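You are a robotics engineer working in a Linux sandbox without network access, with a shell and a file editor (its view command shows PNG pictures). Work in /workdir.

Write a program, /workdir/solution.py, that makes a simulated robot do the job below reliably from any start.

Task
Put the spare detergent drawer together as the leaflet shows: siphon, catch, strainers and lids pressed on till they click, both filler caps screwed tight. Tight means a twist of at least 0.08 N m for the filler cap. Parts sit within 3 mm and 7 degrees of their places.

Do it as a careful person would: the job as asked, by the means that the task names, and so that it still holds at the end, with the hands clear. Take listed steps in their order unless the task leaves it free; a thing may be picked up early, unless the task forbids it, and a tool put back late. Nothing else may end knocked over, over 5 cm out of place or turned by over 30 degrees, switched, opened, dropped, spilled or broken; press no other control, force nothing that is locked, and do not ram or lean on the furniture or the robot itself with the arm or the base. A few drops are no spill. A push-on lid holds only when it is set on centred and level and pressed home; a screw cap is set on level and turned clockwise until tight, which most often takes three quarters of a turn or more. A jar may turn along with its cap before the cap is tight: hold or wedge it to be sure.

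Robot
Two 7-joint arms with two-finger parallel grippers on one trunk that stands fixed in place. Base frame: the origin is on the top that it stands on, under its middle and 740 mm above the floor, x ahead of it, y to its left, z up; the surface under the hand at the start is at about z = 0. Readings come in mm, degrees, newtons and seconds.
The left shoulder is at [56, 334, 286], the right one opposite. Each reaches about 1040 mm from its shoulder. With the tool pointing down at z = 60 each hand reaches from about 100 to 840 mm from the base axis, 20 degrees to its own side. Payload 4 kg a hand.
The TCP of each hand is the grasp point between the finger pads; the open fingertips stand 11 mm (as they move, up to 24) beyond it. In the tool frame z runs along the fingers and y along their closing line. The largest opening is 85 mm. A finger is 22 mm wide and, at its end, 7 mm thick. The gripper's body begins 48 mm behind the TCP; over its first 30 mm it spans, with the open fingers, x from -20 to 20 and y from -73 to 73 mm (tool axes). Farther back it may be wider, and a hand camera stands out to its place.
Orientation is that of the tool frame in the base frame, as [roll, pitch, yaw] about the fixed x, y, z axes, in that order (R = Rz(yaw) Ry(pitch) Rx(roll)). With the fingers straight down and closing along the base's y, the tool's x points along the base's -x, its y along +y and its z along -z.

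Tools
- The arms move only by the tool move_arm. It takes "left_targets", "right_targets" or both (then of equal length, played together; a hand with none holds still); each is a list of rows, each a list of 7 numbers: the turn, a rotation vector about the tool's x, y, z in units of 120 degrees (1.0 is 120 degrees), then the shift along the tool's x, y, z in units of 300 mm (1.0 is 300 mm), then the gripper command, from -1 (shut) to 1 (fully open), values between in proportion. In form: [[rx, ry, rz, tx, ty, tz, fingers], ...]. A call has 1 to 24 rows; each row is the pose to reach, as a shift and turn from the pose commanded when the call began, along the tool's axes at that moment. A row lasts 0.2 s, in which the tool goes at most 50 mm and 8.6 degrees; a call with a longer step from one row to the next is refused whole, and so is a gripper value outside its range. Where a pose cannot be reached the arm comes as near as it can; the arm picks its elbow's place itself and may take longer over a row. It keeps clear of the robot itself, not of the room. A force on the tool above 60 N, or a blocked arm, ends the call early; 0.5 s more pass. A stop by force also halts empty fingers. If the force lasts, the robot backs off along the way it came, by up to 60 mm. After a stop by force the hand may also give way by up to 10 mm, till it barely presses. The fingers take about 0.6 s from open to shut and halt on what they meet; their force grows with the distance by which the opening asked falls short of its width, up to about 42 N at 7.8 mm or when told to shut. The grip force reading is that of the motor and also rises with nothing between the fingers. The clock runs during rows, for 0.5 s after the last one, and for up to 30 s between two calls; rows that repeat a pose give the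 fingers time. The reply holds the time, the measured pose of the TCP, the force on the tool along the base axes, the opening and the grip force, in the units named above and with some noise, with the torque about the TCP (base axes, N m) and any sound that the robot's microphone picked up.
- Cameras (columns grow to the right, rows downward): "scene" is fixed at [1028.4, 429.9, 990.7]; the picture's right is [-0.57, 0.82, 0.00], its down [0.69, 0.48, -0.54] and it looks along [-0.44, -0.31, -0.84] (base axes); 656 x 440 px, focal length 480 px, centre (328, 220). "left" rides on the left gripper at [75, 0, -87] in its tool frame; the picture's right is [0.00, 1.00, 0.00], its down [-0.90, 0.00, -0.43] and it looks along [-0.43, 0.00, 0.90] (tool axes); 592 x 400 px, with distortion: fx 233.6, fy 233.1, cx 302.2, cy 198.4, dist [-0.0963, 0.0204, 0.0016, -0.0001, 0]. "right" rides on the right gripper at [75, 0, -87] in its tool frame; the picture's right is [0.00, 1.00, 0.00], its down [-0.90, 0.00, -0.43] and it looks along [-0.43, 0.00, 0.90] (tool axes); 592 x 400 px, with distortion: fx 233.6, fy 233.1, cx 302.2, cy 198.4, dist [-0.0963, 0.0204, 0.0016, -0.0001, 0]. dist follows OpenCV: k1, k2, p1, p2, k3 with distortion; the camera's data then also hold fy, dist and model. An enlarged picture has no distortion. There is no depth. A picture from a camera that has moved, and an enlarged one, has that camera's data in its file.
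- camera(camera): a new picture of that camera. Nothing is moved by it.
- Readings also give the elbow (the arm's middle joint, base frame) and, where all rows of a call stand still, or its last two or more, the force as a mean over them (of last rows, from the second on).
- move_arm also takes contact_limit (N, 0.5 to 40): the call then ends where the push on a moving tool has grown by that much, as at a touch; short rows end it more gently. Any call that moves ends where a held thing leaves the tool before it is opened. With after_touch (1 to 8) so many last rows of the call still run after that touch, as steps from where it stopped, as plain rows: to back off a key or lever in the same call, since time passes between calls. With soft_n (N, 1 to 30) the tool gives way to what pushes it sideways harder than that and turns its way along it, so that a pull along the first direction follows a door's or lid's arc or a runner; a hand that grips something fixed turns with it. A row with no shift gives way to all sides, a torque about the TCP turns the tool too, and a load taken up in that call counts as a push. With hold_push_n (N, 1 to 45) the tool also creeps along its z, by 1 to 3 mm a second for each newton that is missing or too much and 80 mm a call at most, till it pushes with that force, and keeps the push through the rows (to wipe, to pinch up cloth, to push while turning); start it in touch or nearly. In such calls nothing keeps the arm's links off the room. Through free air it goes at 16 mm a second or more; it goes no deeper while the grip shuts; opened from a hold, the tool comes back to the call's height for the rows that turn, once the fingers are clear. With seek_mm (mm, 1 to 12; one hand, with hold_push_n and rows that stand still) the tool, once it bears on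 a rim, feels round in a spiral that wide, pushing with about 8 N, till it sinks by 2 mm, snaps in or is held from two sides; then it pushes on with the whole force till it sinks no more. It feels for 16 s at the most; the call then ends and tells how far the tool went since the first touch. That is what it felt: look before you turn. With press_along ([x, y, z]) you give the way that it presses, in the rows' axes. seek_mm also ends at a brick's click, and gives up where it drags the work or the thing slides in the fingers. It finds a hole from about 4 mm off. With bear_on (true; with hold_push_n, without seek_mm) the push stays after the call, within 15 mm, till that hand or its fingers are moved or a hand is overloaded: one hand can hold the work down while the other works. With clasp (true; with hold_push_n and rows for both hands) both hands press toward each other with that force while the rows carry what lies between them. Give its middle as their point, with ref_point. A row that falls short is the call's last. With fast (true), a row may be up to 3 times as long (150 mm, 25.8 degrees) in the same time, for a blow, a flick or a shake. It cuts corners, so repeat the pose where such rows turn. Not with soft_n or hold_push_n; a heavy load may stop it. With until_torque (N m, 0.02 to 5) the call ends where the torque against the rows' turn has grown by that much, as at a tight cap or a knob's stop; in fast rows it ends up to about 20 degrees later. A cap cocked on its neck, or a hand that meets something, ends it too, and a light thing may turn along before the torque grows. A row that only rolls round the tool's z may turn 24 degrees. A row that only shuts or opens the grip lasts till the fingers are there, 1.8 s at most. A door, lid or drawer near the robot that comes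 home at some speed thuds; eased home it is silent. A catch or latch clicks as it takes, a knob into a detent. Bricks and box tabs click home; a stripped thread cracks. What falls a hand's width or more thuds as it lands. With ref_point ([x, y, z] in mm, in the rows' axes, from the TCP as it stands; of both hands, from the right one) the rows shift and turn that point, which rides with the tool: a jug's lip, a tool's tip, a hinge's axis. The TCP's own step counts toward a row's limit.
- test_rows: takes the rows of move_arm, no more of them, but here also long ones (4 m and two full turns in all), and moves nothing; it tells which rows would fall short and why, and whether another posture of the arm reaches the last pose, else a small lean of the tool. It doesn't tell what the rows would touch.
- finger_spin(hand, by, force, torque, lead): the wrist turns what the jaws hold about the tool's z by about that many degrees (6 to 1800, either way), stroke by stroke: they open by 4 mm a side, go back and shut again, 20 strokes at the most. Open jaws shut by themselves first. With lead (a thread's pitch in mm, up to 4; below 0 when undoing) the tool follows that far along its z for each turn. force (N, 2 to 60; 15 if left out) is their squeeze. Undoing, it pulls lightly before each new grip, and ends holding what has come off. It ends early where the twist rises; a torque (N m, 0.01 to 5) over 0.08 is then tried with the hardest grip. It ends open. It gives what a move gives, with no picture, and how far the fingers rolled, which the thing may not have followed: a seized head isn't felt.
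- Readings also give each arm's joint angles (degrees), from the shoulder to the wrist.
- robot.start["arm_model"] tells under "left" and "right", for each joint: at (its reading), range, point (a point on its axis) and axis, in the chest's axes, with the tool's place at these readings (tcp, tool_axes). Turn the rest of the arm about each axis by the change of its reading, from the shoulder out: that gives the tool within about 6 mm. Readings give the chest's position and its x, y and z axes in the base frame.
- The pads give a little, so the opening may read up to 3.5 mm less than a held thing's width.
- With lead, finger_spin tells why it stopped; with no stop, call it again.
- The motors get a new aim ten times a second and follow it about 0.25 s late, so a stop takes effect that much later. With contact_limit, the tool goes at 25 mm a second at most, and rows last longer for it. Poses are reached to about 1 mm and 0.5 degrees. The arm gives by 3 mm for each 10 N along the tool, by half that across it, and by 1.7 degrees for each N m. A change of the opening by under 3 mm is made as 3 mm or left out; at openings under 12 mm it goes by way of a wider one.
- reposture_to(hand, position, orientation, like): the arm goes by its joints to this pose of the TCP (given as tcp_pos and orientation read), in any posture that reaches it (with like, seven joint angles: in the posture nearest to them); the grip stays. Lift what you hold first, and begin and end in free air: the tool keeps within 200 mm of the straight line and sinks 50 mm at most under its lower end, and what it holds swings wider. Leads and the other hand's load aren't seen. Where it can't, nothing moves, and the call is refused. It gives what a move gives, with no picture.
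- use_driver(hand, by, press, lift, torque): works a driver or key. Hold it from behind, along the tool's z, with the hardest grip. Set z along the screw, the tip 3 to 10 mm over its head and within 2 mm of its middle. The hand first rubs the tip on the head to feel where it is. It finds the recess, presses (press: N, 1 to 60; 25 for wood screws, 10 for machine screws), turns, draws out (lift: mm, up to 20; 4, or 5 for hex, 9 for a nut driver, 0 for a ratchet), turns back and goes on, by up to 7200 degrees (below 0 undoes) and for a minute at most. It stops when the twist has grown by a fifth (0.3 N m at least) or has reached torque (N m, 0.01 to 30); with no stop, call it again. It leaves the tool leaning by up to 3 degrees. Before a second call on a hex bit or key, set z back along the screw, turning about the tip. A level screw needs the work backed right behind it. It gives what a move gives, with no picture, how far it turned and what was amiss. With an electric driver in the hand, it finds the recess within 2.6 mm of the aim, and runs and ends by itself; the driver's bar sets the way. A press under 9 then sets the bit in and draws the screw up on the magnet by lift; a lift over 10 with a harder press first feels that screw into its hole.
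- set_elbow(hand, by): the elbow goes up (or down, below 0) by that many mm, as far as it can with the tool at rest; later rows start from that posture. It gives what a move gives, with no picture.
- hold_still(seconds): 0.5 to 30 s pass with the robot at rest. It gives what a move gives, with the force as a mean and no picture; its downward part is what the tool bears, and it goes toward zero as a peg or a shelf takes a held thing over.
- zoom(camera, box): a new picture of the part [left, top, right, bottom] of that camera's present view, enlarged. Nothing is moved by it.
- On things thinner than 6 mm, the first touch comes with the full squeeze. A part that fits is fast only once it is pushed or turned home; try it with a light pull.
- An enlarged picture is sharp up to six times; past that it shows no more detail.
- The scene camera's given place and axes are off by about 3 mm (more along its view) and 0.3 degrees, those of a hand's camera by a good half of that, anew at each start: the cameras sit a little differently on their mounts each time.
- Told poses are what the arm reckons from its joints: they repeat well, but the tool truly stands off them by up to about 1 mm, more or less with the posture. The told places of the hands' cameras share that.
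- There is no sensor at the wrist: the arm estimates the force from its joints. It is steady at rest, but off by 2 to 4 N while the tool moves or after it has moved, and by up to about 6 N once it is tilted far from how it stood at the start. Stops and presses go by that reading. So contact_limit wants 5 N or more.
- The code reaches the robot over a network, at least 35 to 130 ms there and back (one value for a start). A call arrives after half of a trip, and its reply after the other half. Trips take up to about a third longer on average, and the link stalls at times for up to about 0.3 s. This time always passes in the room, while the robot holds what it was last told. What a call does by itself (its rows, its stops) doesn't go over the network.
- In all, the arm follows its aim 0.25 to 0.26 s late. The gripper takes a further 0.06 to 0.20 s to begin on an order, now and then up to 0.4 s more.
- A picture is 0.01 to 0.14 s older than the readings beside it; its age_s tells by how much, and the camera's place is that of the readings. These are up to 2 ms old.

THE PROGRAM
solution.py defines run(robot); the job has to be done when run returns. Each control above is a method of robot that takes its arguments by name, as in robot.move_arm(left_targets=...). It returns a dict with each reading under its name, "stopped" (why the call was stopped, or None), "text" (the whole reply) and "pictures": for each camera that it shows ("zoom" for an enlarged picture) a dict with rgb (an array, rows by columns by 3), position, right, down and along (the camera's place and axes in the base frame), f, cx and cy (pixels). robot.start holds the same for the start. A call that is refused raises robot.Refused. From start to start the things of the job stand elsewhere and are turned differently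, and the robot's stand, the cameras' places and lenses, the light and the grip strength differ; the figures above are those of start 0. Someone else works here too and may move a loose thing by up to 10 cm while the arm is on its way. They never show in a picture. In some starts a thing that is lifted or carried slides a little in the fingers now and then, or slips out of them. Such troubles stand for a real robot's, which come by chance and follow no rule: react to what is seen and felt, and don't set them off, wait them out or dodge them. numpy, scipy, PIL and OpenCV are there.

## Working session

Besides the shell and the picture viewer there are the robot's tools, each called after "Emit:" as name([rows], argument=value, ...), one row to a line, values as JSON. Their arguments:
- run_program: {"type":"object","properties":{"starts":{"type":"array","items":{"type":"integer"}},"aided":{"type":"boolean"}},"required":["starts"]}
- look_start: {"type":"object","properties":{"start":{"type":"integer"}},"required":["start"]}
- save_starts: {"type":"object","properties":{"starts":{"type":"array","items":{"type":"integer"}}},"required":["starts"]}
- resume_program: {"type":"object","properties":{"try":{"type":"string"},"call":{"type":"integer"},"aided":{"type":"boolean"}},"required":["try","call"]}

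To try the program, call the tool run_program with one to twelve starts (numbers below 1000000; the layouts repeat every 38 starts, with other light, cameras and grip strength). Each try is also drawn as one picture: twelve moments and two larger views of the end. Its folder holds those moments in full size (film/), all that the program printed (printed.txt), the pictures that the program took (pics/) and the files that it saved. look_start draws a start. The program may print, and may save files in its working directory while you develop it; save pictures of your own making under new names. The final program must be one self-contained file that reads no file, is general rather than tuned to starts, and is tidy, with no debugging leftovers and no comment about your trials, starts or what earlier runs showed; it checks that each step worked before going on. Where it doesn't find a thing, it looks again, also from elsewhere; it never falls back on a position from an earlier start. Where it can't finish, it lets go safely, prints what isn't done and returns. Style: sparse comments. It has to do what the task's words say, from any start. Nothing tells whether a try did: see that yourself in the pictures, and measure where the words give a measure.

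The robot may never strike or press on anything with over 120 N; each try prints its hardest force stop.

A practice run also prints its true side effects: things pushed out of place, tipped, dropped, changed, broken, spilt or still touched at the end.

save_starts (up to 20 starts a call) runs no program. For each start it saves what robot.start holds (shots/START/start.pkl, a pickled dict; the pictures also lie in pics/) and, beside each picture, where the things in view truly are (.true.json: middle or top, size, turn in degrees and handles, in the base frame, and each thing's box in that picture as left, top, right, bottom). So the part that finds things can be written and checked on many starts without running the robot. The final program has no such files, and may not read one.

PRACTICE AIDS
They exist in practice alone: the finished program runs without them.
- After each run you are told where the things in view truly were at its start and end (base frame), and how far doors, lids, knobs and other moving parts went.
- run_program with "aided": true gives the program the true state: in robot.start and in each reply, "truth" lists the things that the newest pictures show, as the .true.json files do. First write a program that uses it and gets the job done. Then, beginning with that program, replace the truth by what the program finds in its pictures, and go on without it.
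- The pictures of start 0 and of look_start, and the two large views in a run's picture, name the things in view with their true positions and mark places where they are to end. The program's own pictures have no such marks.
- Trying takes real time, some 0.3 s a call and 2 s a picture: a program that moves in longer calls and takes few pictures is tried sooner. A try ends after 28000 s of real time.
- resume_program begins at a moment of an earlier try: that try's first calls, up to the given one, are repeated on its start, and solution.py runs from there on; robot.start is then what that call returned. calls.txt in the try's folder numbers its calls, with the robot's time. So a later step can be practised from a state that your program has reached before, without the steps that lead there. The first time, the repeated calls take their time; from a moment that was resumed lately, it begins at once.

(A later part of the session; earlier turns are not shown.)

```bash
cd /workdir && cp -r src /tmp/src_027 && python3 - <<'E'
exec(open('dev/sub.py').read())
sub('src/b_parts.py','lathe([(34.6, 0), (34.6, 14.4), (31.7, 16)])','lathe([(34, 0), (34, 12.8), (31.4, 16)])',
'''    return Kind(Shape(solids, marks), cream, zones=[
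        ((40, (-100, -97), (5, 45)), Y, Z, (22,), (0,), 2, 30),
        *((((x - 1.5, x + 1.5), (-80, 30), (5, 45)), X, Z, (22,), (-50, 50), 0, 30) for x in (29, -29))])
''','''    return Kind(Shape(solids, marks), cream)
''',
'''    @property
    def home(self):
        return self.parent.T @ self.seat

    @property
    def place(self):
        """Where the thing belongs in the finished drawer."""
        return self.T if self.parent is None else self.parent.place @ self.seat
''','''    @property
    def home(self):
        """Where the thing belongs in the finished drawer."""
        return self.T if self.parent is None else self.parent.home @ self.seat
''')
sub('src/h_sight.py','(a.place - b.place)','(a.home - b.home)',
'''    def check_drawer(self, hand, part):''','''    def built(self):
        """The things that make up the drawer so far, and their shape in the tray's frame."""
        built = [t for t in self.things if t.fast or t is self.tray]
        return built, Shape.joined([(t.shape, (inverse(self.tray.T) @ t.T)[:3, 3]) for t in built])

    def check_drawer(self, hand, part):''',
'''        built = [t for t in self.things if t.fast or t is tray]
        drawer = Shape.joined([(t.shape, (inverse(tray.T) @ t.T)[:3, 3]) for t in built])
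''','''        built, drawer = self.built()
''')
sub('src/f_plan.py','''    def obstacles(self, without=None, clutter=True):
        standing = [t for t in self.things if t.known and t is not without and t.base not in self.hands]''',
'''    def obstacles(self, *without, clutter=True):
        standing = [t for t in self.things if t.known and t not in without and t.base not in self.hands]''',
'''    def at_seat(self, hand, grasps):''','''    def can_seat(self):
        return any(np.isfinite(seat.cost).any() for seat in self.seats.values())

    def at_seat(self, hand, grasps):''',
'''        rest = self.onward(self.at_rest(T), False) if np.isfinite(leg.cost) else None
        if rest:
            leg.cost += rest.cost
            return leg
        return None
''','''        if not np.isfinite(leg.cost):
            return None
        rest = self.onward(self.at_rest(T), False)
        leg.cost += rest.cost if rest else self.DEAD_END
        return leg
''','HANDOVER, RELAY = 7.0, 12.0','HANDOVER, RELAY, DEAD_END = 7.0, 12.0, 100.0',
'''        if best is None:
            best = min(filter(None, self.relays(takes, True)), key=lambda leg: leg.cost, default=None)
''','''        if best is None or best.cost > self.DEAD_END:
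            best = min(filter(None, [best, *self.relays(takes, True)]), key=lambda leg: leg.cost, default=None)
''')
sub('src/i_job.py','''                hand.push(force)
        hand.push(1, 5)
        return hand.clicks > clicks
''','''                hand.push(force)
        if hand.clicks == clicks:
            hand.feel(shifted(hand.aim, -2.5 * Z), 0.5, 3)
        hand.push(1, 5)
        return hand.clicks > clicks
''','''        hand.push(1, 4, -2)
''','''        hand.push(1, 4)
''',
'''            if part.joint == 'click':
                clicked = self.press(hand, clicks)
            elif part.offset[2] > 2:
                hand.push(12)
                hand.push(1, 5)
            if part.offset[2] > 3.5:
                raise Trouble(f'the {part.name} sticks on its way in')
''','''            if part.joint == 'click':
                if not self.press(hand, clicks):
                    raise Trouble(f'the {part.name} does not click')
            elif part.offset[2] > 2:
                hand.push(12)
                hand.push(1, 5)
                if part.offset[2] > 3.5:
                    raise Trouble(f'the {part.name} sticks on its way in')
''',
'''    def recover(self, part):''','''    def better_place(self, waiting):
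        """A pose near the drawer's own at which the hands can reach the seats of some parts."""
        tray, start = self.tray, self.tray.T
        built, drawer = self.built()
        seats = np.array([apply(part.seat, part.shape.middle) if part.parent is tray else
                          (inverse(start) @ part.home)[:3, 3] for part in waiting])
        shoulders, choices = np.array([hand.arm.shoulder for hand in self.hands]), []
        for bearing, by, swing in itertools.product(range(0, 360, 20), (20, 38), range(-18, 19, 9)):
            twist = np.r_[by * turn(Z, bearing) @ X, np.radians(swing) * Z]
            way = np.array([twisted(start, share * twist, tray.middle) for share in (0.5, 1)])
            room = np.linalg.norm((apply(way[1], seats)[:, None] - shoulders)[..., :2], axis=-1).min()
            choices.append((0.1 * by + 0.2 * abs(swing) - min(room, 270), way))
        obstacles = self.room.obstacles(*built)
        for _, way in sorted(choices, key=lambda choice: choice[0])[:60]:
            if drawer.boxes.at(way).gap(obstacles).min() > 2:
                tray.put(way[1])
                good = all(Planner(self.room, part).can_seat() for part in waiting)
                tray.put(start)
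                if good:
                    return way[1]
        raise Trouble(f'the place of the {waiting[0].name} is out of reach')

    def slide_drawer(self):
        """Slide the drawer a little by its flap, away from the arm that it stands too close to."""
        flap = self.parts[0]
        target = self.better_place([part for part in self.parts if not part.fast])
        take = min(Planner(self.room, flap).at_rest(flap.T), key=lambda offer: offer.cost.min())
        hand, i = take.hand, take.cost.argmin()
        if not flap.fast or not np.isfinite(take.cost[i]):
            raise Trouble('the drawer cannot be slid')

        def tool(height=0.0):
            return shifted(flap.T @ take.turn[i] @ take.grasps.poses[i], height * Z)

        self.travel(hand, tool(take.rise[i]), take.q[i], tool())
        hand.grip(take.grasps.widths[i] + 2 * PLAY)
        self.check_drawer(hand, flap)
        hand.move(tool(take.rise[i]))
        hand.move(tool(), contact_limit=12)
        hand.grip(0)
        self.tray.put(target)
        hand.feel(tool(), 3, contact_limit=20)
        hand.grip(take.grasps.widths[i] + 2 * PLAY)
        self.rise(hand, 130)
        self.check_drawer(hand, flap)

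    def recover(self, part):''',
'''                held = part.base in self.hands
                leg = Planner(self.room, part, failures).next_leg(held and part.mishaps > 1)
''','''                held, planner = part.base in self.hands, Planner(self.room, part, failures)
                if not held and not planner.can_seat():
                    self.slide_drawer()
                    continue
                leg = planner.next_leg(held and part.mishaps > 1)
''')
open('src/i_job.py','a').write('''
    def withdraw(self):
        """Set down what is still held and get the hands clear."""
        for hand in self.hands:
            with contextlib.suppress(Trouble):
                leg = hand.load and Planner(self.room, hand.load).next_leg(by_table=True)
                if leg and leg.target is not None:
                    self.set_down(hand.load, leg)
            with contextlib.suppress(Trouble):
                if hand.load:
                    hand.feel(shifted(hand.aim, -lowest(hand.boxes().at(hand.T))[0] * Z), contact_limit=6)
                    self.let_go(hand)
                self.rise(hand, 130)


def run(robot):
    job = Job(robot)
    try:
        job.survey()
        for part in job.parts:
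            job.bring(part)
    except Trouble as trouble:
        print(f'Stopped: {trouble}.')
    job.withdraw()
    undone = [part.name for part in job.parts if not part.fast]
    print('Not done: ' + ', '.join(undone) + '.' if undone else 'The drawer is put together.')
''')
sub('src/a_geometry.py','import functools\n','import contextlib\nimport functools\n')
sub('dev/spy.py',"'shift_tray'","'slide_drawer','withdraw'")
open('dev/e9.py','w').write('''_run=run
def run(robot):
    try: _run(robot)
    except Exception: log(traceback.format_exc()[-900:]); print('CRASH')
    log('cpu',time.process_time())
''')
E
cat > t20.py <<'E'
exec(open('dev/setup.py').read())
for i in (4,15,19,28):
    r=R(); r.start=pickle.load(open(f'shots/{i}/start.pkl','rb')); job=Job(r)
    from_truth(truth_of(i),job.leaflet,job.tray,job.parts)
    for t in [job.leaflet]+job.things:
        if t.known: job.room.take_in(t)
    for p in job.parts:
        if not Planner(job.room,p).can_seat():
            t=time.time()
            try:
                T=job.better_place([q for q in job.parts if not q.fast]); flap=job.parts[0]
                print(i,p.name,(T-job.tray.T)[:2,3],angle_between(T,job.tray.T).round(),time.time()-t,[o.cost.min() for o in Planner(job.room,flap).at_rest(flap.T)]); job.tray.put(T)
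                print([min(s.cost.min() for s in Planner(job.room,q).seats.values()).round(1) for q in job.parts if not q.fast])
            except Trouble as e: print(i,e,[(q.name,q.known and q.middle) for q in job.parts if not q.fast])
        p.put(p.home,p.parent); p.fast=True
E
export OPENBLAS_NUM_THREADS=1; time python3 t20.py
```

```text
4 filler cap of the detergent lid [38.39 -2.47] 18.0 0.5064575672149658 [np.float64(1.9979812053736525), np.float64(4.19467969059756)]
[np.float64(2.7), np.float64(0.9), np.float64(0.7)]
15 drawer front [34.85 10.64] 18.0 0.23430466651916504 [np.float64(inf), np.float64(1.9984246802179513)]
[np.float64(1.4)]
19 filler cap of the softener lid [ 35.32 -10.52] 18.0 0.4702951908111572 [np.float64(2.336335302213069), np.float64(3.8136131289577984)]
[np.float64(1.9), np.float64(2.4)]
28 filler cap of the softener lid [28.55 21.99] 18.0 0.49468994140625 [np.float64(2.177706789723002), np.float64(4.624135636271653)]
[np.float64(2.4), np.float64(1.1)]
real	0m12.412s
user	0m12.238s
sys	0m0.168s
```

```bash
cd /workdir && python3 - <<'E'
exec(open('dev/sub.py').read())
sub('src/i_job.py','''        tray, start = self.tray, self.tray.T
        built, drawer = self.built()
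        seats = np.array([apply(part.seat, part.shape.middle) if part.parent is tray else
                          (inverse(start) @ part.home)[:3, 3] for part in waiting])
''','''        tray, now = self.tray, self.tray.T
        start = self.unslid = now if self.unslid is None else self.unslid
        built, drawer = self.built()
        seats = apply(inverse(now), [apply(part.home, part.shape.middle) for part in waiting])
''','''for share in (0.5, 1)])''','''for share in (0.5, 1)])''',
'twisted(start, share * twist, tray.middle)','twisted(start, share * twist, start[:3, 3])',
'min(room, 270)','min(room, 258)','                tray.put(start)\n','                tray.put(now)\n',
'''class Job(Sight):
''','''class Job(Sight):
    unslid = None  # where the drawer stood before it was slid

''')
E
export OPENBLAS_NUM_THREADS=1; python3 t20.py; python3 dev/build.py dev/spy.py dev/e9.py; timeout 500 python3 dev/fake.py 8 dev/spy.py dev/e9.py | tail; tail -3 /tmp/f8/log.txt
```

```text
4 filler cap of the detergent lid [38.  0.] 18.0 0.4931221008300781 [np.float64(1.9979812053736525), np.float64(4.19467969059756)]
[np.float64(2.7), np.float64(0.9), np.float64(0.7)]
15 drawer front [35.71 13.  ] 18.0 0.23052287101745605 [np.float64(inf), np.float64(1.9984246802179513)]
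[np.float64(1.5)]
19 filler cap of the softener lid [ 35.71 -13.  ] 18.0 0.44858813285827637 [np.float64(2.336335302213069), np.float64(3.8136131289577984)]
[np.float64(1.9), np.float64(2.4)]
28 filler cap of the softener lid [29.11 24.43] 18.0 0.46509814262390137 [np.float64(2.177706789723002), np.float64(4.624135636271653)]
[np.float64(1.9), np.float64(1.1)]
CRASH
8 time 364 cpu 70 not in: ['filler cap of the softener lid', 'drawer front']
AttributeError: 'NoneType' object has no attribute 'base'

 363.6 cpu 69.55686099
```

```bash
cd /workdir && tail -32 /tmp/f8/log.txt | cut -c1-160
```

```text
 357.9   fit178 check_drawer s=0.64 n=1474 d=[0.1 -0.  0.6] r=[0. -0. -0.]
 357.9   fit179 check_drawer detergent lid s=0.37 n=552 d=[-0.3 -0.  0. ] r=[-0. -0. -0.]
 359.4   fit180 check_load filler cap of s=0.66 n=162 d=[0. 0.1 0.1] r=[-0.2 0. -0.1]
 359.4   fit181 check_load filler cap of s=0.68 n=162 d=[0.1 0.3 0.3] r=[0. -0.1 -0.4]
 359.6   fit182 check_drawer s=0.64 n=1389 d=[0.1 0.1 0.6] r=[0.1 -0.  0. ]
 359.6   fit183 check_drawer detergent lid s=0.38 n=480 d=[-0.4 0.  0. ] r=[-0. 0. 0.]
 362.0   #458 cont=6 off [-0.  -0.   5.9] F [0. 0. 0.] M [0, 0, 0] o 34.5
 362.9   #459 cont=8 off [-0.  -0.   0.2] F [0. 0. 0.] M [0, 0, 0] o 34.5
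 362.9 #459 screw right filler cap of the detergent lid
 363.6 , line 1893, in bring
    self.insert(part, leg.give)
    ~~~~~~~~~~~^^^^^^^^^^^^^^^^
  File "<string>", line 85, in g
  File "/tmp/all.py", line 1795, in insert
    self.screw(hand, part)
    ~~~~~~~~~~^^^^^^^^^^^^
  File "<string>", line 85, in g
  File "/tmp/all.py", line 1760, in screw
    reply = hand.call('finger_spin', hand=hand.name, by=180, torque=0.06, lead=3)
  File "<string>", line 56, in call
  File "/tmp/all.py", line 825, in call
    reply = getattr(self.robot, tool)(**arguments)
  File "<string>", line 43, in g
  File "/workdir/dev/fake.py", line 122, in finger_spin
    h=s.H[hand]; s.release(h); h.opening=51.; s.t+=20; return s.reply('the twist at the wrist rose',**{'fingers rolled':100})
                 ~~~~~~~~~^^^
  File "/workdir/dev/fake.py", line 113, in release
    if t.base is not h: return
       ^^^^^^
AttributeError: 'NoneType' object has no attribute 'base'

 363.6 cpu 69.55686099
```

```bash
cd /workdir && python3 - <<'E'
exec(open('dev/sub.py').read())
sub('dev/fake.py',"        if t.base is not h: return\n","        if t is None or t.base is not h: return\n",
"n+'_moment':[0,0,0]","n+'_moment':[0,0,getattr(h,'twist',0)]",
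"        if 'until_torque' in k: stop='torque'\n","        h.twist=getattr(h,'twist',0)+.2 if 'hold_push_n' in k else 0\n")
E
export OPENBLAS_NUM_THREADS=1; python3 dev/build.py dev/spy.py dev/e9.py; timeout 400 python3 dev/fake.py 8 dev/spy.py dev/e9.py | tail -5; tail -3 /tmp/f8/log.txt
```

```text
   BUMP right filler cap of the softener lid 393.3145170640047
The drawer is put together.
8 time 466 cpu 77 not in: []
 466.0   fit210 insert drawer front s=0.51 n=529 d=[1.4 -0.2 1.1] r=[-0.2 0.3 -0. ]
 466.0 #532 withdraw
 466.0 cpu 76.751705829
```

Emit:
run_program(starts=[76,78,80,85,87,89,91,95,104,106,110,60])

```text
start 76: the program ran to its end; ended at 857 s after 607 calls; force stops 0; side effects: none; picture: runs/028_start76/film.png
truly, at the start (base frame, mm): detergent drawer tray middle [617.0, -39.0, 23.0], turned 86.0 degrees; powder flap middle [953.0, -120.0, 32.0], turned -59.0 degrees; drawer front middle [384.0, -24.0, 37.0], turned -155.0 degrees; detergent tank middle [531.0, 249.0, 30.0], turned -83.0 degrees; softener tank middle [374.0, 202.0, 30.0], turned 2.0 degrees; siphon cap middle [182.0, 31.0, 11.0], turned 170.0 degrees; release catch middle [776.0, 255.0, 9.0], turned 1.0 degrees; strainer middle [555.0, 150.0, 9.0], turned 96.0 degrees; detergent tank lid middle [802.0, 45.0, 11.0], turned 179.0 degrees; filler cap middle [492.0, 125.0, 8.0], turned 151.0 degrees; strainer middle [233.0, -135.0, 9.0], turned -132.0 degrees; softener tank lid middle [238.0, 270.0, 11.0], turned -99.0 degrees; filler cap middle [126.0, -85.0, 8.0], turned -115.0 degrees; leaflet middle [477.0, -305.0, 133.0], turned 179.0 degrees
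truly, at the end (base frame, mm): detergent drawer tray middle [624.0, -47.0, 23.0], turned 83.0 degrees; powder flap middle [626.0, -48.0, 36.0], turned -97.0 degrees; drawer front middle [738.0, -61.0, 38.0], turned 83.0 degrees; detergent tank middle [609.0, -102.0, 34.0], turned -97.0 degrees; softener tank middle [649.0, 7.0, 34.0], turned 83.0 degrees; siphon cap middle [551.0, 18.0, 36.0], turned 173.0 degrees; release catch middle [527.0, -36.0, 45.0], turned 84.0 degrees; strainer middle [649.0, 7.0, 32.0], turned 5.0 degrees; detergent tank lid middle [609.0, -102.0, 69.0], turned 83.0 degrees; filler cap middle [649.0, 7.0, 78.0], turned -66.0 degrees; softener tank lid middle [649.0, 7.0, 69.0], turned -97.0 degrees; filler cap middle [609.0, -102.0, 78.0], turned 58.0 degrees; catch block middle [880.0, -78.0, 9.0], turned 180.0 degrees; leaflet middle [477.0, -305.0, 133.0], turned 179.0 degrees; dish brush middle [1080.0, -298.0, 20.0], turned -172.0 degrees
The drawer is put together.

start 78: the program ran to its end; ended at 477 s after 425 calls; force stops 0; side effects: none; picture: runs/028_start78/film.png
truly, at the start (base frame, mm): detergent drawer tray middle [318.0, -85.0, 23.0], turned -85.0 degrees; powder flap middle [420.0, 155.0, 32.0], turned 42.0 degrees; drawer front middle [550.0, -394.0, 37.0], turned -80.0 degrees; detergent tank middle [262.0, 55.0, 30.0], turned -88.0 degrees; softener tank middle [290.0, -235.0, 30.0], turned -83.0 degrees; siphon cap middle [76.0, -237.0, 11.0], turned 164.0 degrees; release catch middle [306.0, 319.0, 9.0], turned -21.0 degrees; strainer middle [479.0, 242.0, 9.0], turned 21.0 degrees; detergent tank lid middle [235.0, 148.0, 11.0], turned -100.0 degrees; filler cap middle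 [534.0, 309.0, 8.0], turned 108.0 degrees; strainer middle [319.0, -389.0, 9.0], turned -69.0 degrees; softener tank lid middle [222.0, -515.0, 11.0], turned 59.0 degrees; filler cap middle [184.0, -376.0, 8.0], turned 18.0 degrees; leaflet middle [609.0, -47.0, 133.0], turned -100.0 degrees; catch block middle [428.0, 230.0, 9.0], turned -90.0 degrees; dish brush middle [648.0, 430.0, 20.0], turned -82.0 degrees
truly, at the end (base frame, mm): detergent drawer tray middle [319.0, -87.0, 23.0], turned -85.0 degrees; powder flap middle [317.0, -87.0, 36.0], turned 95.0 degrees; drawer front middle [550.0, -394.0, 37.0], turned -80.0 degrees; detergent tank middle [262.0, 55.0, 30.0], turned -88.0 degrees; softener tank middle [290.0, -235.0, 30.0], turned -83.0 degrees; siphon cap middle [76.0, -237.0, 11.0], turned 164.0 degrees; release catch middle [411.0, -80.0, 61.0], turned 95.0 degrees; strainer middle [479.0, 242.0, 9.0], turned 21.0 degrees; detergent tank lid middle [235.0, 148.0, 11.0], turned -100.0 degrees; filler cap middle [534.0, 309.0, 8.0], turned 108.0 degrees; strainer middle [319.0, -389.0, 9.0], turned -69.0 degrees; softener tank lid middle [222.0, -515.0, 11.0], turned 59.0 degrees; filler cap middle [184.0, -376.0, 8.0], turned 18.0 degrees; leaflet middle [609.0, -47.0, 133.0], turned -100.0 degrees; catch block middle [428.0, 230.0, 9.0], turned -90.0 degrees
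Stopped: the release catch does not go into its place.
Not done: release catch, siphon cap, detergent tank, softener tank, strainer of the detergent tank, strainer of the softener tank, detergent lid, softener lid, filler cap of the detergent lid, filler cap of the softener lid, drawer front.

start 80: the program ran to its end; ended at 543 s after 569 calls; force stops 0; side effects: none; picture: runs/028_start80/film.png
truly, at the start (base frame, mm): detergent drawer tray middle [257.0, -317.0, 23.0], turned 90.0 degrees; powder flap middle [447.0, -125.0, 32.0], turned 16.0 degrees; drawer front middle [456.0, -573.0, 37.0], turned -79.0 degrees; detergent tank middle [268.0, -156.0, 30.0], turned -107.0 degrees; softener tank middle [225.0, -452.0, 30.0], turned 84.0 degrees; siphon cap middle [370.0, -532.0, 11.0], turned 170.0 degrees; release catch middle [460.0, -58.0, 9.0], turned 49.0 degrees; strainer middle [351.0, 12.0, 9.0], turned -169.0 degrees; detergent tank lid middle [149.0, 123.0, 11.0], turned 73.0 degrees; filler cap middle [432.0, 113.0, 8.0], turned 83.0 degrees; strainer middle [119.0, -662.0, 9.0], turned 128.0 degrees; softener tank lid middle [161.0, -541.0, 11.0], turned 103.0 degrees; filler cap middle [292.0, -556.0, 8.0], turned -4.0 degrees; catch block middle [428.0, 30.0, 9.0], turned -90.0 degrees; leaflet middle [630.0, -412.0, 133.0], turned -94.0 degrees; dish brush middle [648.0, 230.0, 20.0], turned -82.0 degrees
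truly, at the end (base frame, mm): detergent drawer tray middle [262.0, -316.0, 23.0], turned 89.0 degrees; powder flap middle [263.0, -316.0, 36.0], turned 89.0 degrees; drawer front middle [456.0, -573.0, 37.0], turned -79.0 degrees; detergent tank middle [253.0, -372.0, 34.0], turned -91.0 degrees; softener tank middle [280.0, -260.0, 34.0], turned 89.0 degrees; siphon cap middle [182.0, -259.0, 36.0], turned 0.0 degrees; release catch middle [165.0, -315.0, 45.0], turned 90.0 degrees; strainer middle [351.0, 12.0, 9.0], turned -169.0 degrees; detergent tank lid middle [149.0, 123.0, 11.0], turned 73.0 degrees; filler cap middle [432.0, 113.0, 8.0], turned 83.0 degrees; strainer middle [260.0, -100.0, 24.0], turned -133.0 degrees; softener tank lid middle [161.0, -541.0, 11.0], turned 103.0 degrees; filler cap middle [292.0, -556.0, 8.0], turned -4.0 degrees; catch block middle [428.0, 30.0, 9.0], turned -90.0 degrees; leaflet middle [630.0, -412.0, 133.0], turned -94.0 degrees
Stopped: the strainer of the detergent tank is no longer where it was.
Not done: strainer of the detergent tank, strainer of the softener tank, detergent lid, softener lid, filler cap of the detergent lid, filler cap of the softener lid, drawer front.

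start 85: the program ran to its end; ended at 329 s after 238 calls; force stops 0; side effects: none; picture: runs/028_start85/film.png
truly, at the start (base frame, mm): detergent drawer tray middle [310.0, -96.0, 23.0], turned 101.0 degrees; powder flap middle [449.0, 110.0, 32.0], turned 114.0 degrees; drawer front middle [462.0, -397.0, 37.0], turned 107.0 degrees; detergent tank middle [294.0, 52.0, 30.0], turned -87.0 degrees; softener tank middle [322.0, -269.0, 30.0], turned -89.0 degrees; siphon cap middle [16.0, -415.0, 11.0], turned 102.0 degrees; release catch middle [365.0, 177.0, 9.0], turned 122.0 degrees; strainer middle [491.0, 205.0, 9.0], turned 78.0 degrees; detergent tank lid middle [199.0, 177.0, 11.0], turned -106.0 degrees; filler cap middle [486.0, -25.0, 8.0], turned -109.0 degrees; strainer middle [473.0, -206.0, 9.0], turned -46.0 degrees; softener tank lid middle [241.0, -358.0, 11.0], turned 75.0 degrees; filler cap middle [360.0, -423.0, 8.0], turned -12.0 degrees; leaflet middle [647.0, -87.0, 133.0], turned -86.0 degrees; catch block middle [428.0, 230.0, 9.0], turned -90.0 degrees
truly, at the end (base frame, mm): detergent drawer tray middle [313.0, -99.0, 23.0], turned 100.0 degrees; powder flap middle [316.0, -99.0, 36.0], turned 100.0 degrees; drawer front middle [462.0, -397.0, 37.0], turned 107.0 degrees; detergent tank middle [294.0, 52.0, 30.0], turned -87.0 degrees; softener tank middle [322.0, -269.0, 30.0], turned -89.0 degrees; siphon cap middle [438.0, -51.0, 11.0], turned -148.0 degrees; release catch middle [217.0, -116.0, 46.0], turned -79.0 degrees; strainer middle [491.0, 205.0, 9.0], turned 78.0 degrees; detergent tank lid middle [199.0, 177.0, 11.0], turned -106.0 degrees; filler cap middle [494.0, -25.0, 8.0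], turned -100.0 degrees; strainer middle [473.0, -206.0, 9.0], turned -46.0 degrees; softener tank lid middle [241.0, -358.0, 11.0], turned 75.0 degrees; filler cap middle [360.0, -423.0, 8.0], turned -12.0 degrees; catch block middle [428.0, 230.0, 9.0], turned -90.0 degrees; leaflet middle [647.0, -87.0, 133.0], turned -86.0 degrees
Stopped: reposture_to was refused: it found no way there; nothing moved.
Not done: siphon cap, detergent tank, softener tank, strainer of the detergent tank, strainer of the softener tank, detergent lid, softener lid, filler cap of the detergent lid, filler cap of the softener lid, drawer front.

start 87: the program ran to its end; ended at 829 s after 629 calls; force stops 0; side effects: none; picture: runs/028_start87/film.png
truly, at the start (base frame, mm): detergent drawer tray middle [263.0, -230.0, 23.0], turned -87.0 degrees; powder flap middle [369.0, -13.0, 32.0], turned 79.0 degrees; drawer front middle [425.0, -350.0, 37.0], turned -100.0 degrees; detergent tank middle [222.0, -76.0, 30.0], turned -94.0 degrees; softener tank middle [249.0, -445.0, 30.0], turned -101.0 degrees; siphon cap middle [516.0, -558.0, 11.0], turned 116.0 degrees; release catch middle [46.0, 84.0, 9.0], turned 139.0 degrees; strainer middle [424.0, -37.0, 9.0], turned -47.0 degrees; detergent tank lid middle [211.0, 65.0, 11.0], turned 74.0 degrees; filler cap middle [460.0, 40.0, 8.0], turned 5.0 degrees; strainer middle [320.0, -366.0, 9.0], turned -55.0 degrees; softener tank lid middle [19.0, -495.0, 11.0], turned 150.0 degrees; filler cap middle [122.0, -630.0, 8.0], turned 109.0 degrees; leaflet middle [592.0, -213.0, 133.0], turned -94.0 degrees; catch block middle [378.0, 80.0, 9.0], turned -90.0 degrees; dish brush middle [598.0, 280.0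, 20.0], turned -82.0 degrees
truly, at the end (base frame, mm): detergent drawer tray middle [268.0, -227.0, 23.0], turned -92.0 degrees; powder flap middle [266.0, -226.0, 36.0], turned 88.0 degrees; drawer front middle [340.0, -43.0, 37.0], turned 179.0 degrees; detergent tank middle [277.0, -170.0, 34.0], turned -92.0 degrees; softener tank middle [248.0, -282.0, 34.0], turned -92.0 degrees; siphon cap middle [346.0, -285.0, 36.0], turned -2.0 degrees; release catch middle [365.0, -229.0, 45.0], turned -91.0 degrees; strainer middle [277.0, -170.0, 32.0], turned 89.0 degrees; detergent tank lid middle [277.0, -170.0, 69.0], turned 88.0 degrees; filler cap middle [277.0, -170.0, 78.0], turned 154.0 degrees; strainer middle [248.0, -282.0, 32.0], turned -2.0 degrees; softener tank lid middle [248.0, -282.0, 69.0], turned -92.0 degrees; filler cap middle [248.0, -282.0, 78.0], turned 67.0 degrees; catch block middle [378.0, 80.0, 9.0], turned -90.0 degrees; leaflet middle [592.0, -213.0, 133.0], turned -94.0 degrees; dish brush middle [598.0, 280.0, 20.0], turned -82.0 degrees
Stopped: the left hand did not arrive: out of reach.
Not done: drawer front.

start 89: the program ran to its end; ended at 975 s after 730 calls; force stops 0; side effects: none; picture: runs/028_start89/film.png
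truly, at the start (base frame, mm): detergent drawer tray middle [289.0, 324.0, 23.0], turned -86.0 degrees; powder flap middle [403.0, 512.0, 32.0], turned -100.0 degrees; drawer front middle [413.0, 72.0, 37.0], turned 101.0 degrees; detergent tank middle [296.0, 608.0, 30.0], turned -156.0 degrees; softener tank middle [284.0, 58.0, 30.0], turned 78.0 degrees; siphon cap middle [60.0, 100.0, 11.0], turned -55.0 degrees; release catch middle [310.0, 455.0, 9.0], turned 91.0 degrees; strainer middle [200.0, 503.0, 9.0], turned -110.0 degrees; detergent tank lid middle [103.0, 582.0, 11.0], turned 14.0 degrees; filler cap middle [492.0, 557.0, 8.0], turned -53.0 degrees; strainer middle [304.0, 186.0, 9.0], turned -44.0 degrees; softener tank lid middle [430.0, -102.0, 11.0], turned 104.0 degrees; filler cap middle [127.0, 13.0, 8.0], turned 4.0 degrees; catch block middle [428.0, 630.0, 9.0], turned -90.0 degrees; leaflet middle [623.0, 263.0, 133.0], turned -82.0 degrees; dish brush middle [648.0, 830.0, 20.0], turned -82.0 degrees
truly, at the end (base frame, mm): detergent drawer tray middle [318.0, 311.0, 23.0], turned -75.0 degrees; powder flap middle [316.0, 310.0, 36.0], turned -74.0 degrees; drawer front middle [206.0, 282.0, 38.0], turned -75.0 degrees; detergent tank middle [310.0, 368.0, 34.0], turned -75.0 degrees; softener tank middle [314.0, 252.0, 34.0], turned 105.0 degrees; siphon cap middle [410.0, 278.0, 36.0], turned -164.0 degrees; release catch middle [411.0, 337.0, 45.0], turned 104.0 degrees; detergent tank lid middle [310.0, 368.0, 69.0], turned -75.0 degrees; filler cap middle [310.0, 368.0, 78.0], turned 97.0 degrees; strainer middle [314.0, 252.0, 32.0], turned 15.0 degrees; softener tank lid middle [314.0, 252.0, 69.0], turned 105.0 degrees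; filler cap middle [314.0, 252.0, 78.0], turned -161.0 degrees; catch block middle [428.0, 630.0, 9.0], turned -90.0 degrees; leaflet middle [623.0, 263.0, 133.0], turned -82.0 degrees
The drawer is put together.

start 91: the program ran to its end; ended at 809 s after 635 calls; force stops 0; side effects: none; picture: runs/028_start91/film.png
truly, at the start (base frame, mm): detergent drawer tray middle [285.0, 306.0, 23.0], turned -101.0 degrees; powder flap middle [442.0, 491.0, 32.0], turned -68.0 degrees; drawer front middle [459.0, 178.0, 37.0], turned 101.0 degrees; detergent tank middle [305.0, 453.0, 30.0], turned -89.0 degrees; softener tank middle [239.0, 99.0, 30.0], turned 166.0 degrees; siphon cap middle [78.0, 93.0, 11.0], turned 175.0 degrees; release catch middle [522.0, 569.0, 9.0], turned -126.0 degrees; strainer middle [326.0, 612.0, 9.0], turned 171.0 degrees; detergent tank lid middle [63.0, 541.0, 11.0], turned -152.0 degrees; filler cap middle [240.0, 688.0, 8.0], turned -169.0 degrees; strainer middle [99.0, 217.0, 9.0], turned 62.0 degrees; softener tank lid middle [486.0, -34.0, 11.0], turned -127.0 degrees; filler cap middle [360.0, 77.0, 8.0], turned 69.0 degrees; leaflet middle [623.0, 292.0, 133.0], turned -89.0 degrees; catch block middle [428.0, 630.0, 9.0], turned -90.0 degrees
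truly, at the end (base frame, mm): detergent drawer tray middle [292.0, 302.0, 23.0], turned -100.0 degrees; powder flap middle [290.0, 303.0, 36.0], turned -100.0 degrees; drawer front middle [178.0, 323.0, 38.0], turned -100.0 degrees; detergent tank middle [310.0, 357.0, 34.0], turned -100.0 degrees; softener tank middle [263.0, 250.0, 34.0], turned 79.0 degrees; siphon cap middle [361.0, 233.0, 36.0], turned -100.0 degrees; release catch middle [387.0, 285.0, 45.0], turned -100.0 degrees; strainer middle [310.0, 357.0, 32.0], turned 7.0 degrees; detergent tank lid middle [310.0, 357.0, 69.0], turned 80.0 degrees; filler cap middle [310.0, 357.0, 78.0], turned -55.0 degrees; softener tank lid middle [263.0, 250.0, 69.0], turned -101.0 degrees; filler cap middle [263.0, 250.0, 78.0], turned -122.0 degrees
The drawer is put together.

start 95: the program ran to its end; ended at 482 s after 444 calls; force stops 0; side effects: none; picture: runs/028_start95/film.png
truly, at the start (base frame, mm): detergent drawer tray middle [283.0, -342.0, 23.0], turned -90.0 degrees; drawer front middle [373.0, -540.0, 37.0], turned -90.0 degrees; detergent tank middle [131.0, -191.0, 30.0], turned 94.0 degrees; softener tank middle [28.0, -470.0, 30.0], turned 48.0 degrees; siphon cap middle [295.0, -551.0, 11.0], turned 32.0 degrees; release catch middle [48.0, -77.0, 9.0], turned -132.0 degrees; strainer middle [423.0, -139.0, 9.0], turned -36.0 degrees; detergent tank lid middle [260.0, -91.0, 11.0], turned 89.0 degrees; filler cap middle [438.0, 13.0, 8.0], turned 176.0 degrees; strainer middle [257.0, -741.0, 9.0], turned 32.0 degrees; softener tank lid middle [166.0, -607.0, 11.0], turned 96.0 degrees; filler cap middle [435.0, -557.0, 8.0], turned -143.0 degrees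; dish brush middle [598.0, 180.0, 20.0], turned -82.0 degrees; catch block middle [378.0, -20.0, 9.0], turned -90.0 degrees; leaflet middle [598.0, -401.0, 133.0], turned -90.0 degrees
truly, at the end (base frame, mm): detergent drawer tray middle [287.0, -355.0, 23.0], turned -90.0 degrees; powder flap middle [285.0, -356.0, 36.0], turned -90.0 degrees; drawer front middle [373.0, -540.0, 37.0], turned -90.0 degrees; detergent tank middle [294.0, -298.0, 34.0], turned 90.0 degrees; softener tank middle [321.0, 100.0, 30.0], turned 61.0 degrees; siphon cap middle [367.0, -411.0, 36.0], turned -74.0 degrees; release catch middle [384.0, -355.0, 45.0], turned 90.0 degrees; strainer middle [294.0, -298.0, 32.0], turned 79.0 degrees; detergent tank lid middle [260.0, -91.0, 11.0], turned 89.0 degrees; filler cap middle [438.0, 13.0, 8.0], turned 176.0 degrees; strainer middle [321.0, 100.0, 28.0], turned -134.0 degrees; softener tank lid middle [166.0, -607.0, 11.0], turned 96.0 degrees; catch block middle [378.0, -20.0, 9.0], turned -90.0 degrees; dish brush middle [598.0, 180.0, 20.0], turned -82.0 degrees
Stopped: the left hand did not arrive: out of reach.
Not done: strainer of the softener tank, detergent lid, softener lid, filler cap of the detergent lid, filler cap of the softener lid, drawer front.

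start 104: the program ran to its end; ended at 944 s after 717 calls; force stops 0; side effects: none; picture: runs/028_start104/film.png
truly, at the start (base frame, mm): detergent drawer tray middle [269.0, -337.0, 23.0], turned -94.0 degrees; powder flap middle [59.0, -84.0, 32.0], turned -124.0 degrees; drawer front middle [448.0, -380.0, 37.0], turned -98.0 degrees; detergent tank middle [269.0, -186.0, 30.0], turned -79.0 degrees; softener tank middle [307.0, -579.0, 30.0], turned 157.0 degrees; siphon cap middle [159.0, -705.0, 11.0], turned 19.0 degrees; release catch middle [355.0, -105.0, 9.0], turned 18.0 degrees; strainer middle [-17.0, -86.0, 9.0], turned 87.0 degrees; filler cap middle [22.0, -199.0, 8.0], turned 98.0 degrees; strainer middle [279.0, -766.0, 9.0], turned 7.0 degrees; softener tank lid middle [78.0, -591.0, 11.0], turned -145.0 degrees; filler cap middle [444.0, -708.0, 8.0], turned 169.0 degrees; leaflet middle [610.0, -319.0, 133.0], turned -90.0 degrees; catch block middle [378.0, -20.0, 9.0], turned -90.0 degrees; dish brush middle [598.0, 180.0, 20.0], turned -82.0 degrees
truly, at the end (base frame, mm): detergent drawer tray middle [291.0, -320.0, 23.0], turned -123.0 degrees; powder flap middle [290.0, -319.0, 36.0], turned -123.0 degrees; drawer front middle [194.0, -258.0, 38.0], turned -123.0 degrees; detergent tank middle [328.0, -277.0, 34.0], turned -123.0 degrees; softener tank middle [246.0, -358.0, 34.0], turned 57.0 degrees; siphon cap middle [328.0, -411.0, 36.0], turned -168.0 degrees; release catch middle [373.0, -373.0, 45.0], turned 58.0 degrees; detergent tank lid middle [328.0, -277.0, 69.0], turned -123.0 degrees; filler cap middle [328.0, -277.0, 78.0], turned -71.0 degrees; softener tank lid middle [246.0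, -358.0, 69.0], turned -123.0 degrees; filler cap middle [246.0, -358.0, 78.0], turned 135.0 degrees; catch block middle [378.0, -20.0, 9.0], turned -90.0 degrees; leaflet middle [610.0, -319.0, 133.0], turned -90.0 degrees
The drawer is put together.

start 106: the program ran to its end; ended at 144 s after 148 calls; force stops 0; side effects: none; picture: runs/028_start106/film.png
truly, at the start (base frame, mm): detergent drawer tray middle [325.0, 0.0, 23.0], turned -90.0 degrees; powder flap middle [236.0, 367.0, 32.0], turned -120.0 degrees; drawer front middle [475.0, -89.0, 37.0], turned -94.0 degrees; detergent tank middle [330.0, 154.0, 30.0], turned -88.0 degrees; softener tank middle [194.0, -195.0, 30.0], turned -34.0 degrees; siphon cap middle [387.0, -327.0, 11.0], turned 120.0 degrees; release catch middle [558.0, 163.0, 9.0], turned 103.0 degrees; strainer middle [134.0, 230.0, 9.0], turned 133.0 degrees; detergent tank lid middle [276.0, 264.0, 11.0], turned 108.0 degrees; filler cap middle [505.0, 301.0, 8.0], turned -136.0 degrees; strainer middle [153.0, -320.0, 9.0], turned -74.0 degrees; softener tank lid middle [361.0, -214.0, 11.0], turned 122.0 degrees; filler cap middle [284.0, -411.0, 8.0], turned 46.0 degrees; catch block middle [428.0, 330.0, 9.0], turned -90.0 degrees; leaflet middle [651.0, -88.0, 133.0], turned -93.0 degrees
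truly, at the end (base frame, mm): detergent drawer tray middle [327.0, 2.0, 23.0], turned -90.0 degrees; powder flap middle [325.0, 2.0, 36.0], turned 90.0 degrees; drawer front middle [475.0, -89.0, 37.0], turned -94.0 degrees; detergent tank middle [330.0, 154.0, 30.0], turned -88.0 degrees; softener tank middle [194.0, -195.0, 30.0], turned -34.0 degrees; siphon cap middle [387.0, -327.0, 11.0], turned 120.0 degrees; release catch middle [424.0, 2.0, 45.0], turned 89.0 degrees; strainer middle [134.0, 230.0, 9.0], turned 133.0 degrees; detergent tank lid middle [276.0, 264.0, 11.0], turned 108.0 degrees; filler cap middle [505.0, 301.0, 8.0], turned -136.0 degrees; strainer middle [153.0, -320.0, 9.0], turned -74.0 degrees; softener tank lid middle [361.0, -214.0, 11.0], turned 122.0 degrees; filler cap middle [284.0, -411.0, 8.0], turned 46.0 degrees; leaflet middle [651.0, -88.0, 133.0], turned -93.0 degrees; catch block middle [428.0, 330.0, 9.0], turned -90.0 degrees
Stopped: the left hand has no free way.
Not done: siphon cap, detergent tank, softener tank, strainer of the detergent tank, strainer of the softener tank, detergent lid, softener lid, filler cap of the detergent lid, filler cap of the softener lid, drawer front.

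start 110: the program ran to its end; ended at 58 s after 87 calls; force stops 0; side effects: none; picture: runs/028_start110/film.png
truly, at the start (base frame, mm): detergent drawer tray middle [309.0, 122.0, 23.0], turned -89.0 degrees; powder flap middle [90.0, 421.0, 32.0], turned 9.0 degrees; drawer front middle [443.0, -231.0, 37.0], turned -85.0 degrees; detergent tank middle [319.0, 270.0, 30.0], turned -91.0 degrees; softener tank middle [146.0, -105.0, 30.0], turned 96.0 degrees; siphon cap middle [274.0, -28.0, 11.0], turned 103.0 degrees; release catch middle [499.0, 174.0, 9.0], turned -57.0 degrees; strainer middle [192.0, 519.0, 9.0], turned -169.0 degrees; detergent tank lid middle [334.0, 343.0, 11.0], turned -92.0 degrees; filler cap middle [409.0, 538.0, 8.0], turned -82.0 degrees; strainer middle [118.0, 11.0, 9.0], turned -99.0 degrees; softener tank lid middle [309.0, -294.0, 11.0], turned 172.0 degrees; filler cap middle [119.0, -256.0, 8.0], turned -159.0 degrees; dish brush middle [648.0, 630.0, 20.0], turned -82.0 degrees; catch block middle [428.0, 430.0, 9.0], turned -90.0 degrees; leaflet middle [646.0, 179.0, 133.0], turned -87.0 degrees
truly, at the end (base frame, mm): detergent drawer tray middle [309.0, 122.0, 23.0], turned -89.0 degrees; powder flap middle [90.0, 421.0, 32.0], turned 9.0 degrees; drawer front middle [443.0, -231.0, 37.0], turned -85.0 degrees; detergent tank middle [319.0, 270.0, 30.0], turned -91.0 degrees; softener tank middle [146.0, -105.0, 30.0], turned 96.0 degrees; siphon cap middle [274.0, -28.0, 11.0], turned 103.0 degrees; release catch middle [499.0, 174.0, 9.0], turned -57.0 degrees; strainer middle [192.0, 519.0, 9.0], turned -169.0 degrees; detergent tank lid middle [334.0, 343.0, 11.0], turned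 -92.0 degrees; filler cap middle [409.0, 538.0, 8.0], turned -82.0 degrees; strainer middle [118.0, 11.0, 9.0], turned -99.0 degrees; softener tank lid middle [309.0, -294.0, 11.0], turned 172.0 degrees; filler cap middle [119.0, -256.0, 8.0], turned -159.0 degrees; leaflet middle [646.0, 179.0, 133.0], turned -87.0 degrees
Stopped: reposture_to was refused: it found no way there; nothing moved.
Not done: powder flap, release catch, siphon cap, detergent tank, softener tank, strainer of the detergent tank, strainer of the softener tank, detergent lid, softener lid, filler cap of the detergent lid, filler cap of the softener lid, drawer front.

start 60: the program ran to its end; ended at 769 s after 599 calls; force stops 0; side effects: none; picture: runs/028_start60/film.png
truly, at the start (base frame, mm): detergent drawer tray middle [325.0, 0.0, 23.0], turned -90.0 degrees; powder flap middle [567.0, 311.0, 32.0], turned -133.0 degrees; drawer front middle [430.0, -283.0, 37.0], turned 69.0 degrees; detergent tank middle [340.0, 144.0, 30.0], turned -93.0 degrees; softener tank middle [370.0, -137.0, 30.0], turned 100.0 degrees; siphon cap middle [240.0, -363.0, 11.0], turned 154.0 degrees; release catch middle [266.0, 350.0, 9.0], turned 96.0 degrees; strainer middle [481.0, 51.0, 9.0], turned 169.0 degrees; detergent tank lid middle [252.0, 229.0, 11.0], turned 92.0 degrees; filler cap middle [407.0, 265.0, 8.0], turned 31.0 degrees; strainer middle [495.0, -122.0, 9.0], turned -53.0 degrees; softener tank lid middle [202.0, -255.0, 11.0], turned -75.0 degrees; filler cap middle [226.0, -451.0, 8.0], turned -166.0 degrees; leaflet middle [636.0, -37.0, 133.0], turned -91.0 degrees; catch block middle [428.0, 330.0, 9.0], turned -90.0 degrees
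truly, at the end (base frame, mm): detergent drawer tray middle [327.0, -2.0, 23.0], turned -96.0 degrees; powder flap middle [325.0, -1.0, 36.0], turned -96.0 degrees; drawer front middle [212.0, 12.0, 38.0], turned -96.0 degrees; detergent tank middle [340.0, 54.0, 34.0], turned -96.0 degrees; softener tank middle [302.0, -55.0, 34.0], turned 83.0 degrees; siphon cap middle [400.0, -66.0, 36.0], turned 175.0 degrees; release catch middle [423.0, -12.0, 45.0], turned 84.0 degrees; strainer middle [340.0, 54.0, 32.0], turned 84.0 degrees; detergent tank lid middle [340.0, 54.0, 69.0], turned 84.0 degrees; filler cap middle [340.0, 54.0, 78.0], turned 160.0 degrees; strainer middle [302.0, -55.0, 32.0], turned 101.0 degrees; softener tank lid middle [302.0, -55.0, 69.0], turned -97.0 degrees; filler cap middle [302.0, -55.0, 78.0], turned -37.0 degrees; leaflet middle [636.0, -37.0, 133.0], turned -91.0 degrees; catch block middle [428.0, 330.0, 9.0], turned -90.0 degrees
The drawer is put together.
```

```bash
cd /workdir && cat > tr <<'E'
#!/bin/bash
# steps and troubles only
./lg $1 ${2:-150} | grep -v " fit[0-9]\| scan \|cont=\|hold=\|'heard': 'snap'\| press \|finger_spin {\|is_tight\| screw " | sed 's/ of the / /; s/the //g; s/TROUBLE/!!/' | cut -c1-${2:-150}
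E
chmod +x tr; for s in 110 106; do echo == $s; ./tr 028_start$s 200 | head -24; done
```

```text
== 110
 0.0 #0 survey
 3.2 #53 search
 29.5 #64 make_way left
 42.0 #73 make_way left
 49.6 #77 take powder flap cost 9 left
 49.6 #77 make_way right
 53.4 REFUSED reposture_to it found no way there; nothing moved
 53.4 !! reposture_to was refused: it found no way there; nothing moved
 53.4 #78 recover powder flap
 53.4 #78 take powder flap cost 10 left
 53.4 REFUSED reposture_to it found no way there; nothing moved
 53.4 !! reposture_to was refused: it found no way there; nothing moved
 53.4 #78 recover powder flap
 53.4 #78 take powder flap cost 10 left
 53.4 REFUSED reposture_to it found no way there; nothing moved
 53.4 !! reposture_to was refused: it found no way there; nothing moved
 53.4 #78 recover powder flap
 53.4 #78 take powder flap cost 12 left
 53.4 REFUSED reposture_to it found no way there; nothing moved
 53.4 !! reposture_to was refused: it found no way there; nothing moved
 53.4 #78 recover powder flap
 53.4 #78 take powder flap cost 10 left
 53.4 REFUSED reposture_to it found no way there; nothing moved
 53.4 !! reposture_to was refused: it found no way there; nothing moved
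== 106
 0.0 #0 survey
 3.0 #56 search
 35.0 #64 take powder flap cost 5 right
 35.0 #64 make_way left
 54.6 #77 insert powder flap
 73.0 #94 take release catch cost 16 left
 90.4 #108 hand_over release catch
 90.4 #108 make_way right
 114.4 #124 insert release catch
 114.4 #124 make_way left
 143.5 #148 take siphon cap cost 12 left
 143.5 #148 make_way right
 143.5 !! left hand has no free way
 143.5 #148 recover siphon cap
 143.5 #148 take siphon cap cost 12 left
 143.5 #148 make_way right
 143.5 !! left hand has no free way
 143.5 #148 recover siphon cap
 143.5 #148 take siphon cap cost 14 left
 143.5 #148 make_way right
 143.5 !! left hand has no free way
 143.5 #148 recover siphon cap
 143.5 #148 take siphon cap cost 15 left
 143.5 #148 make_way right
```

```bash
cd /workdir && for s in 85 87 95; do echo == $s; ./tr 028_start$s 170 | awk '/!!/&&!f{f=NR} {a[NR]=$0} END{for(i=f-4;i<=f+34&&i<=NR;i++)print a[i]}'; done
```

```text
== 85
 0.0 #0 survey
 2.8 #49 search
 31.3 #51 make_way left
 49.1 #58 make_way right
 49.1 !! left hand has no free way
 53.7 #63 take powder flap cost 3 right
 69.7 #75 insert powder flap
 72.0 #76 reposture_to stopped (right hand): held thing left tool {'heard': 'thud'}
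 72.0 !! right hand did not arrive: stopped (right hand): held thing left tool; commanded pose is now measured one
 72.0 #76 recover powder flap
 73.4 #77 search
 76.1 #82 take powder flap cost 30 right
 95.6 #96 set_down powder flap cost 27 right
 110.8 #101 take powder flap cost 14 left
 110.8 #101 make_way right
 130.3 #116 insert powder flap
 151.2 #134 take release catch cost 16 right
 151.2 #134 make_way left
 174.3 #153 hand_over release catch
 197.4 #167 insert release catch
 219.5 #184 move_arm {'heard': 'pop'}
 222.4 #189 take siphon cap cost 23 right
 239.4 #203 hand_over siphon cap
 266.4 #217 insert siphon cap
 266.4 REFUSED reposture_to it found no way there; nothing moved
 266.4 !! reposture_to was refused: it found no way there; nothing moved
 266.4 #217 recover siphon cap
 268.8 #218 insert siphon cap
 268.8 REFUSED reposture_to it found no way there; nothing moved
 268.8 !! reposture_to was refused: it found no way there; nothing moved
 268.8 #218 recover siphon cap
 271.0 #219 set_down siphon cap cost 18 left
 271.0 REFUSED reposture_to it found no way there; nothing moved
 271.0 !! reposture_to was refused: it found no way there; nothing moved
 271.0 #219 recover siphon cap
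 277.1 #220 set_down siphon cap cost 18 left
 277.1 REFUSED reposture_to it found no way there; nothing moved
 277.1 !! reposture_to was refused: it found no way there; nothing moved
 277.1 #220 recover siphon cap
== 87
 197.4 #187 make_way right
 224.5 #208 take detergent tank cost 4 left
 240.8 #223 insert detergent tank
 254.4 #240 take softener tank cost 7 right
 267.2 !! softener tank is no longer where it was
 267.2 #249 recover softener tank
 268.4 #250 take softener tank cost 6 right
 271.1 #255 take softener tank cost 6 right
 283.1 #267 insert softener tank
 283.1 #267 make_way left
 300.3 #285 take strainer detergent tank cost 14 right
 300.3 #285 make_way left
 320.1 #303 hand_over strainer detergent tank
 339.9 #316 insert strainer detergent tank
 363.9 #337 take strainer softener tank cost 14 right
 378.1 #352 hand_over strainer softener tank
 378.1 #352 make_way left
 398.6 #366 insert strainer softener tank
 398.6 #366 make_way right
 428.4 #389 take detergent lid cost 8 left
 444.8 #405 insert detergent lid
 464.0 #425 take softener lid cost 14 right
 481.0 #440 insert softener lid
 481.0 #440 make_way left
 503.7 #460 take filler cap detergent lid cost 5 left
 517.3 #473 insert filler cap detergent lid
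 517.3 #473 make_way right
 588.9 #494 finger_spin twist at wrist rose to torque asked for {'fingers rolled': 136.0, 'strokes': 3}
 614.8 #507 finger_spin twist at wrist rose to torque asked for {'fingers rolled': 1.0, 'strokes': 2}
 629.8 #523 take filler cap softener lid cost 22 right
 645.8 #538 set_down filler cap softener lid cost 18 right
 645.8 #538 make_way left
 663.9 #545 take filler cap softener lid cost 6 left
 663.9 #545 make_way right
 683.4 #560 insert filler cap softener lid
 764.8 #581 finger_spin twist at wrist rose to torque asked for {'fingers rolled': 161.0, 'strokes': 4}
 778.8 #596 take drawer front cost 5 left
 793.2 #610 insert drawer front
 804.1 !! left hand did not arrive: out of reach
== 95

 0.0 #0 survey
 3.3 #56 search
 3.3 #56 make_way right
 3.3 !! left hand has no free way
 37.9 #79 take powder flap cost 6 left
 55.6 #91 insert powder flap
 55.6 #91 make_way right
 83.6 #117 take release catch cost 16 left
 98.3 #131 hand_over release catch
 123.0 #143 insert release catch
 146.0 #164 take siphon cap cost 16 right
 159.9 #178 hand_over siphon cap
 175.4 #192 insert siphon cap
 175.4 #192 make_way right
 200.9 #213 take detergent tank cost 4 left
 220.4 #229 insert detergent tank
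 237.5 #247 take softener tank cost 9 right
 255.5 #260 insert softener tank
 255.5 #260 make_way left
 272.6 #278 take strainer detergent tank cost 14 right
 272.6 #278 make_way left
 291.1 #296 hand_over strainer detergent tank
 311.1 #309 insert strainer detergent tank
 311.1 #309 make_way right
 315.1 REFUSED reposture_to it found no way there; nothing moved
 315.1 !! reposture_to was refused: it found no way there; nothing moved
 315.1 #310 recover strainer detergent tank
 316.6 #311 insert strainer detergent tank
 316.6 REFUSED reposture_to it found no way there; nothing moved
 316.6 !! reposture_to was refused: it found no way there; nothing moved
 316.6 #311 recover strainer detergent tank
 318.4 #312 set_down strainer detergent tank cost 18 left
 332.5 #317 take strainer detergent tank cost 5 left
 345.1 #336 insert strainer detergent tank
 374.0 #360 take strainer softener tank cost 16 right
 389.9 #377 hand_over strainer softener tank
 389.9 #377 make_way left
 413.7 #391 insert strainer softener tank
```

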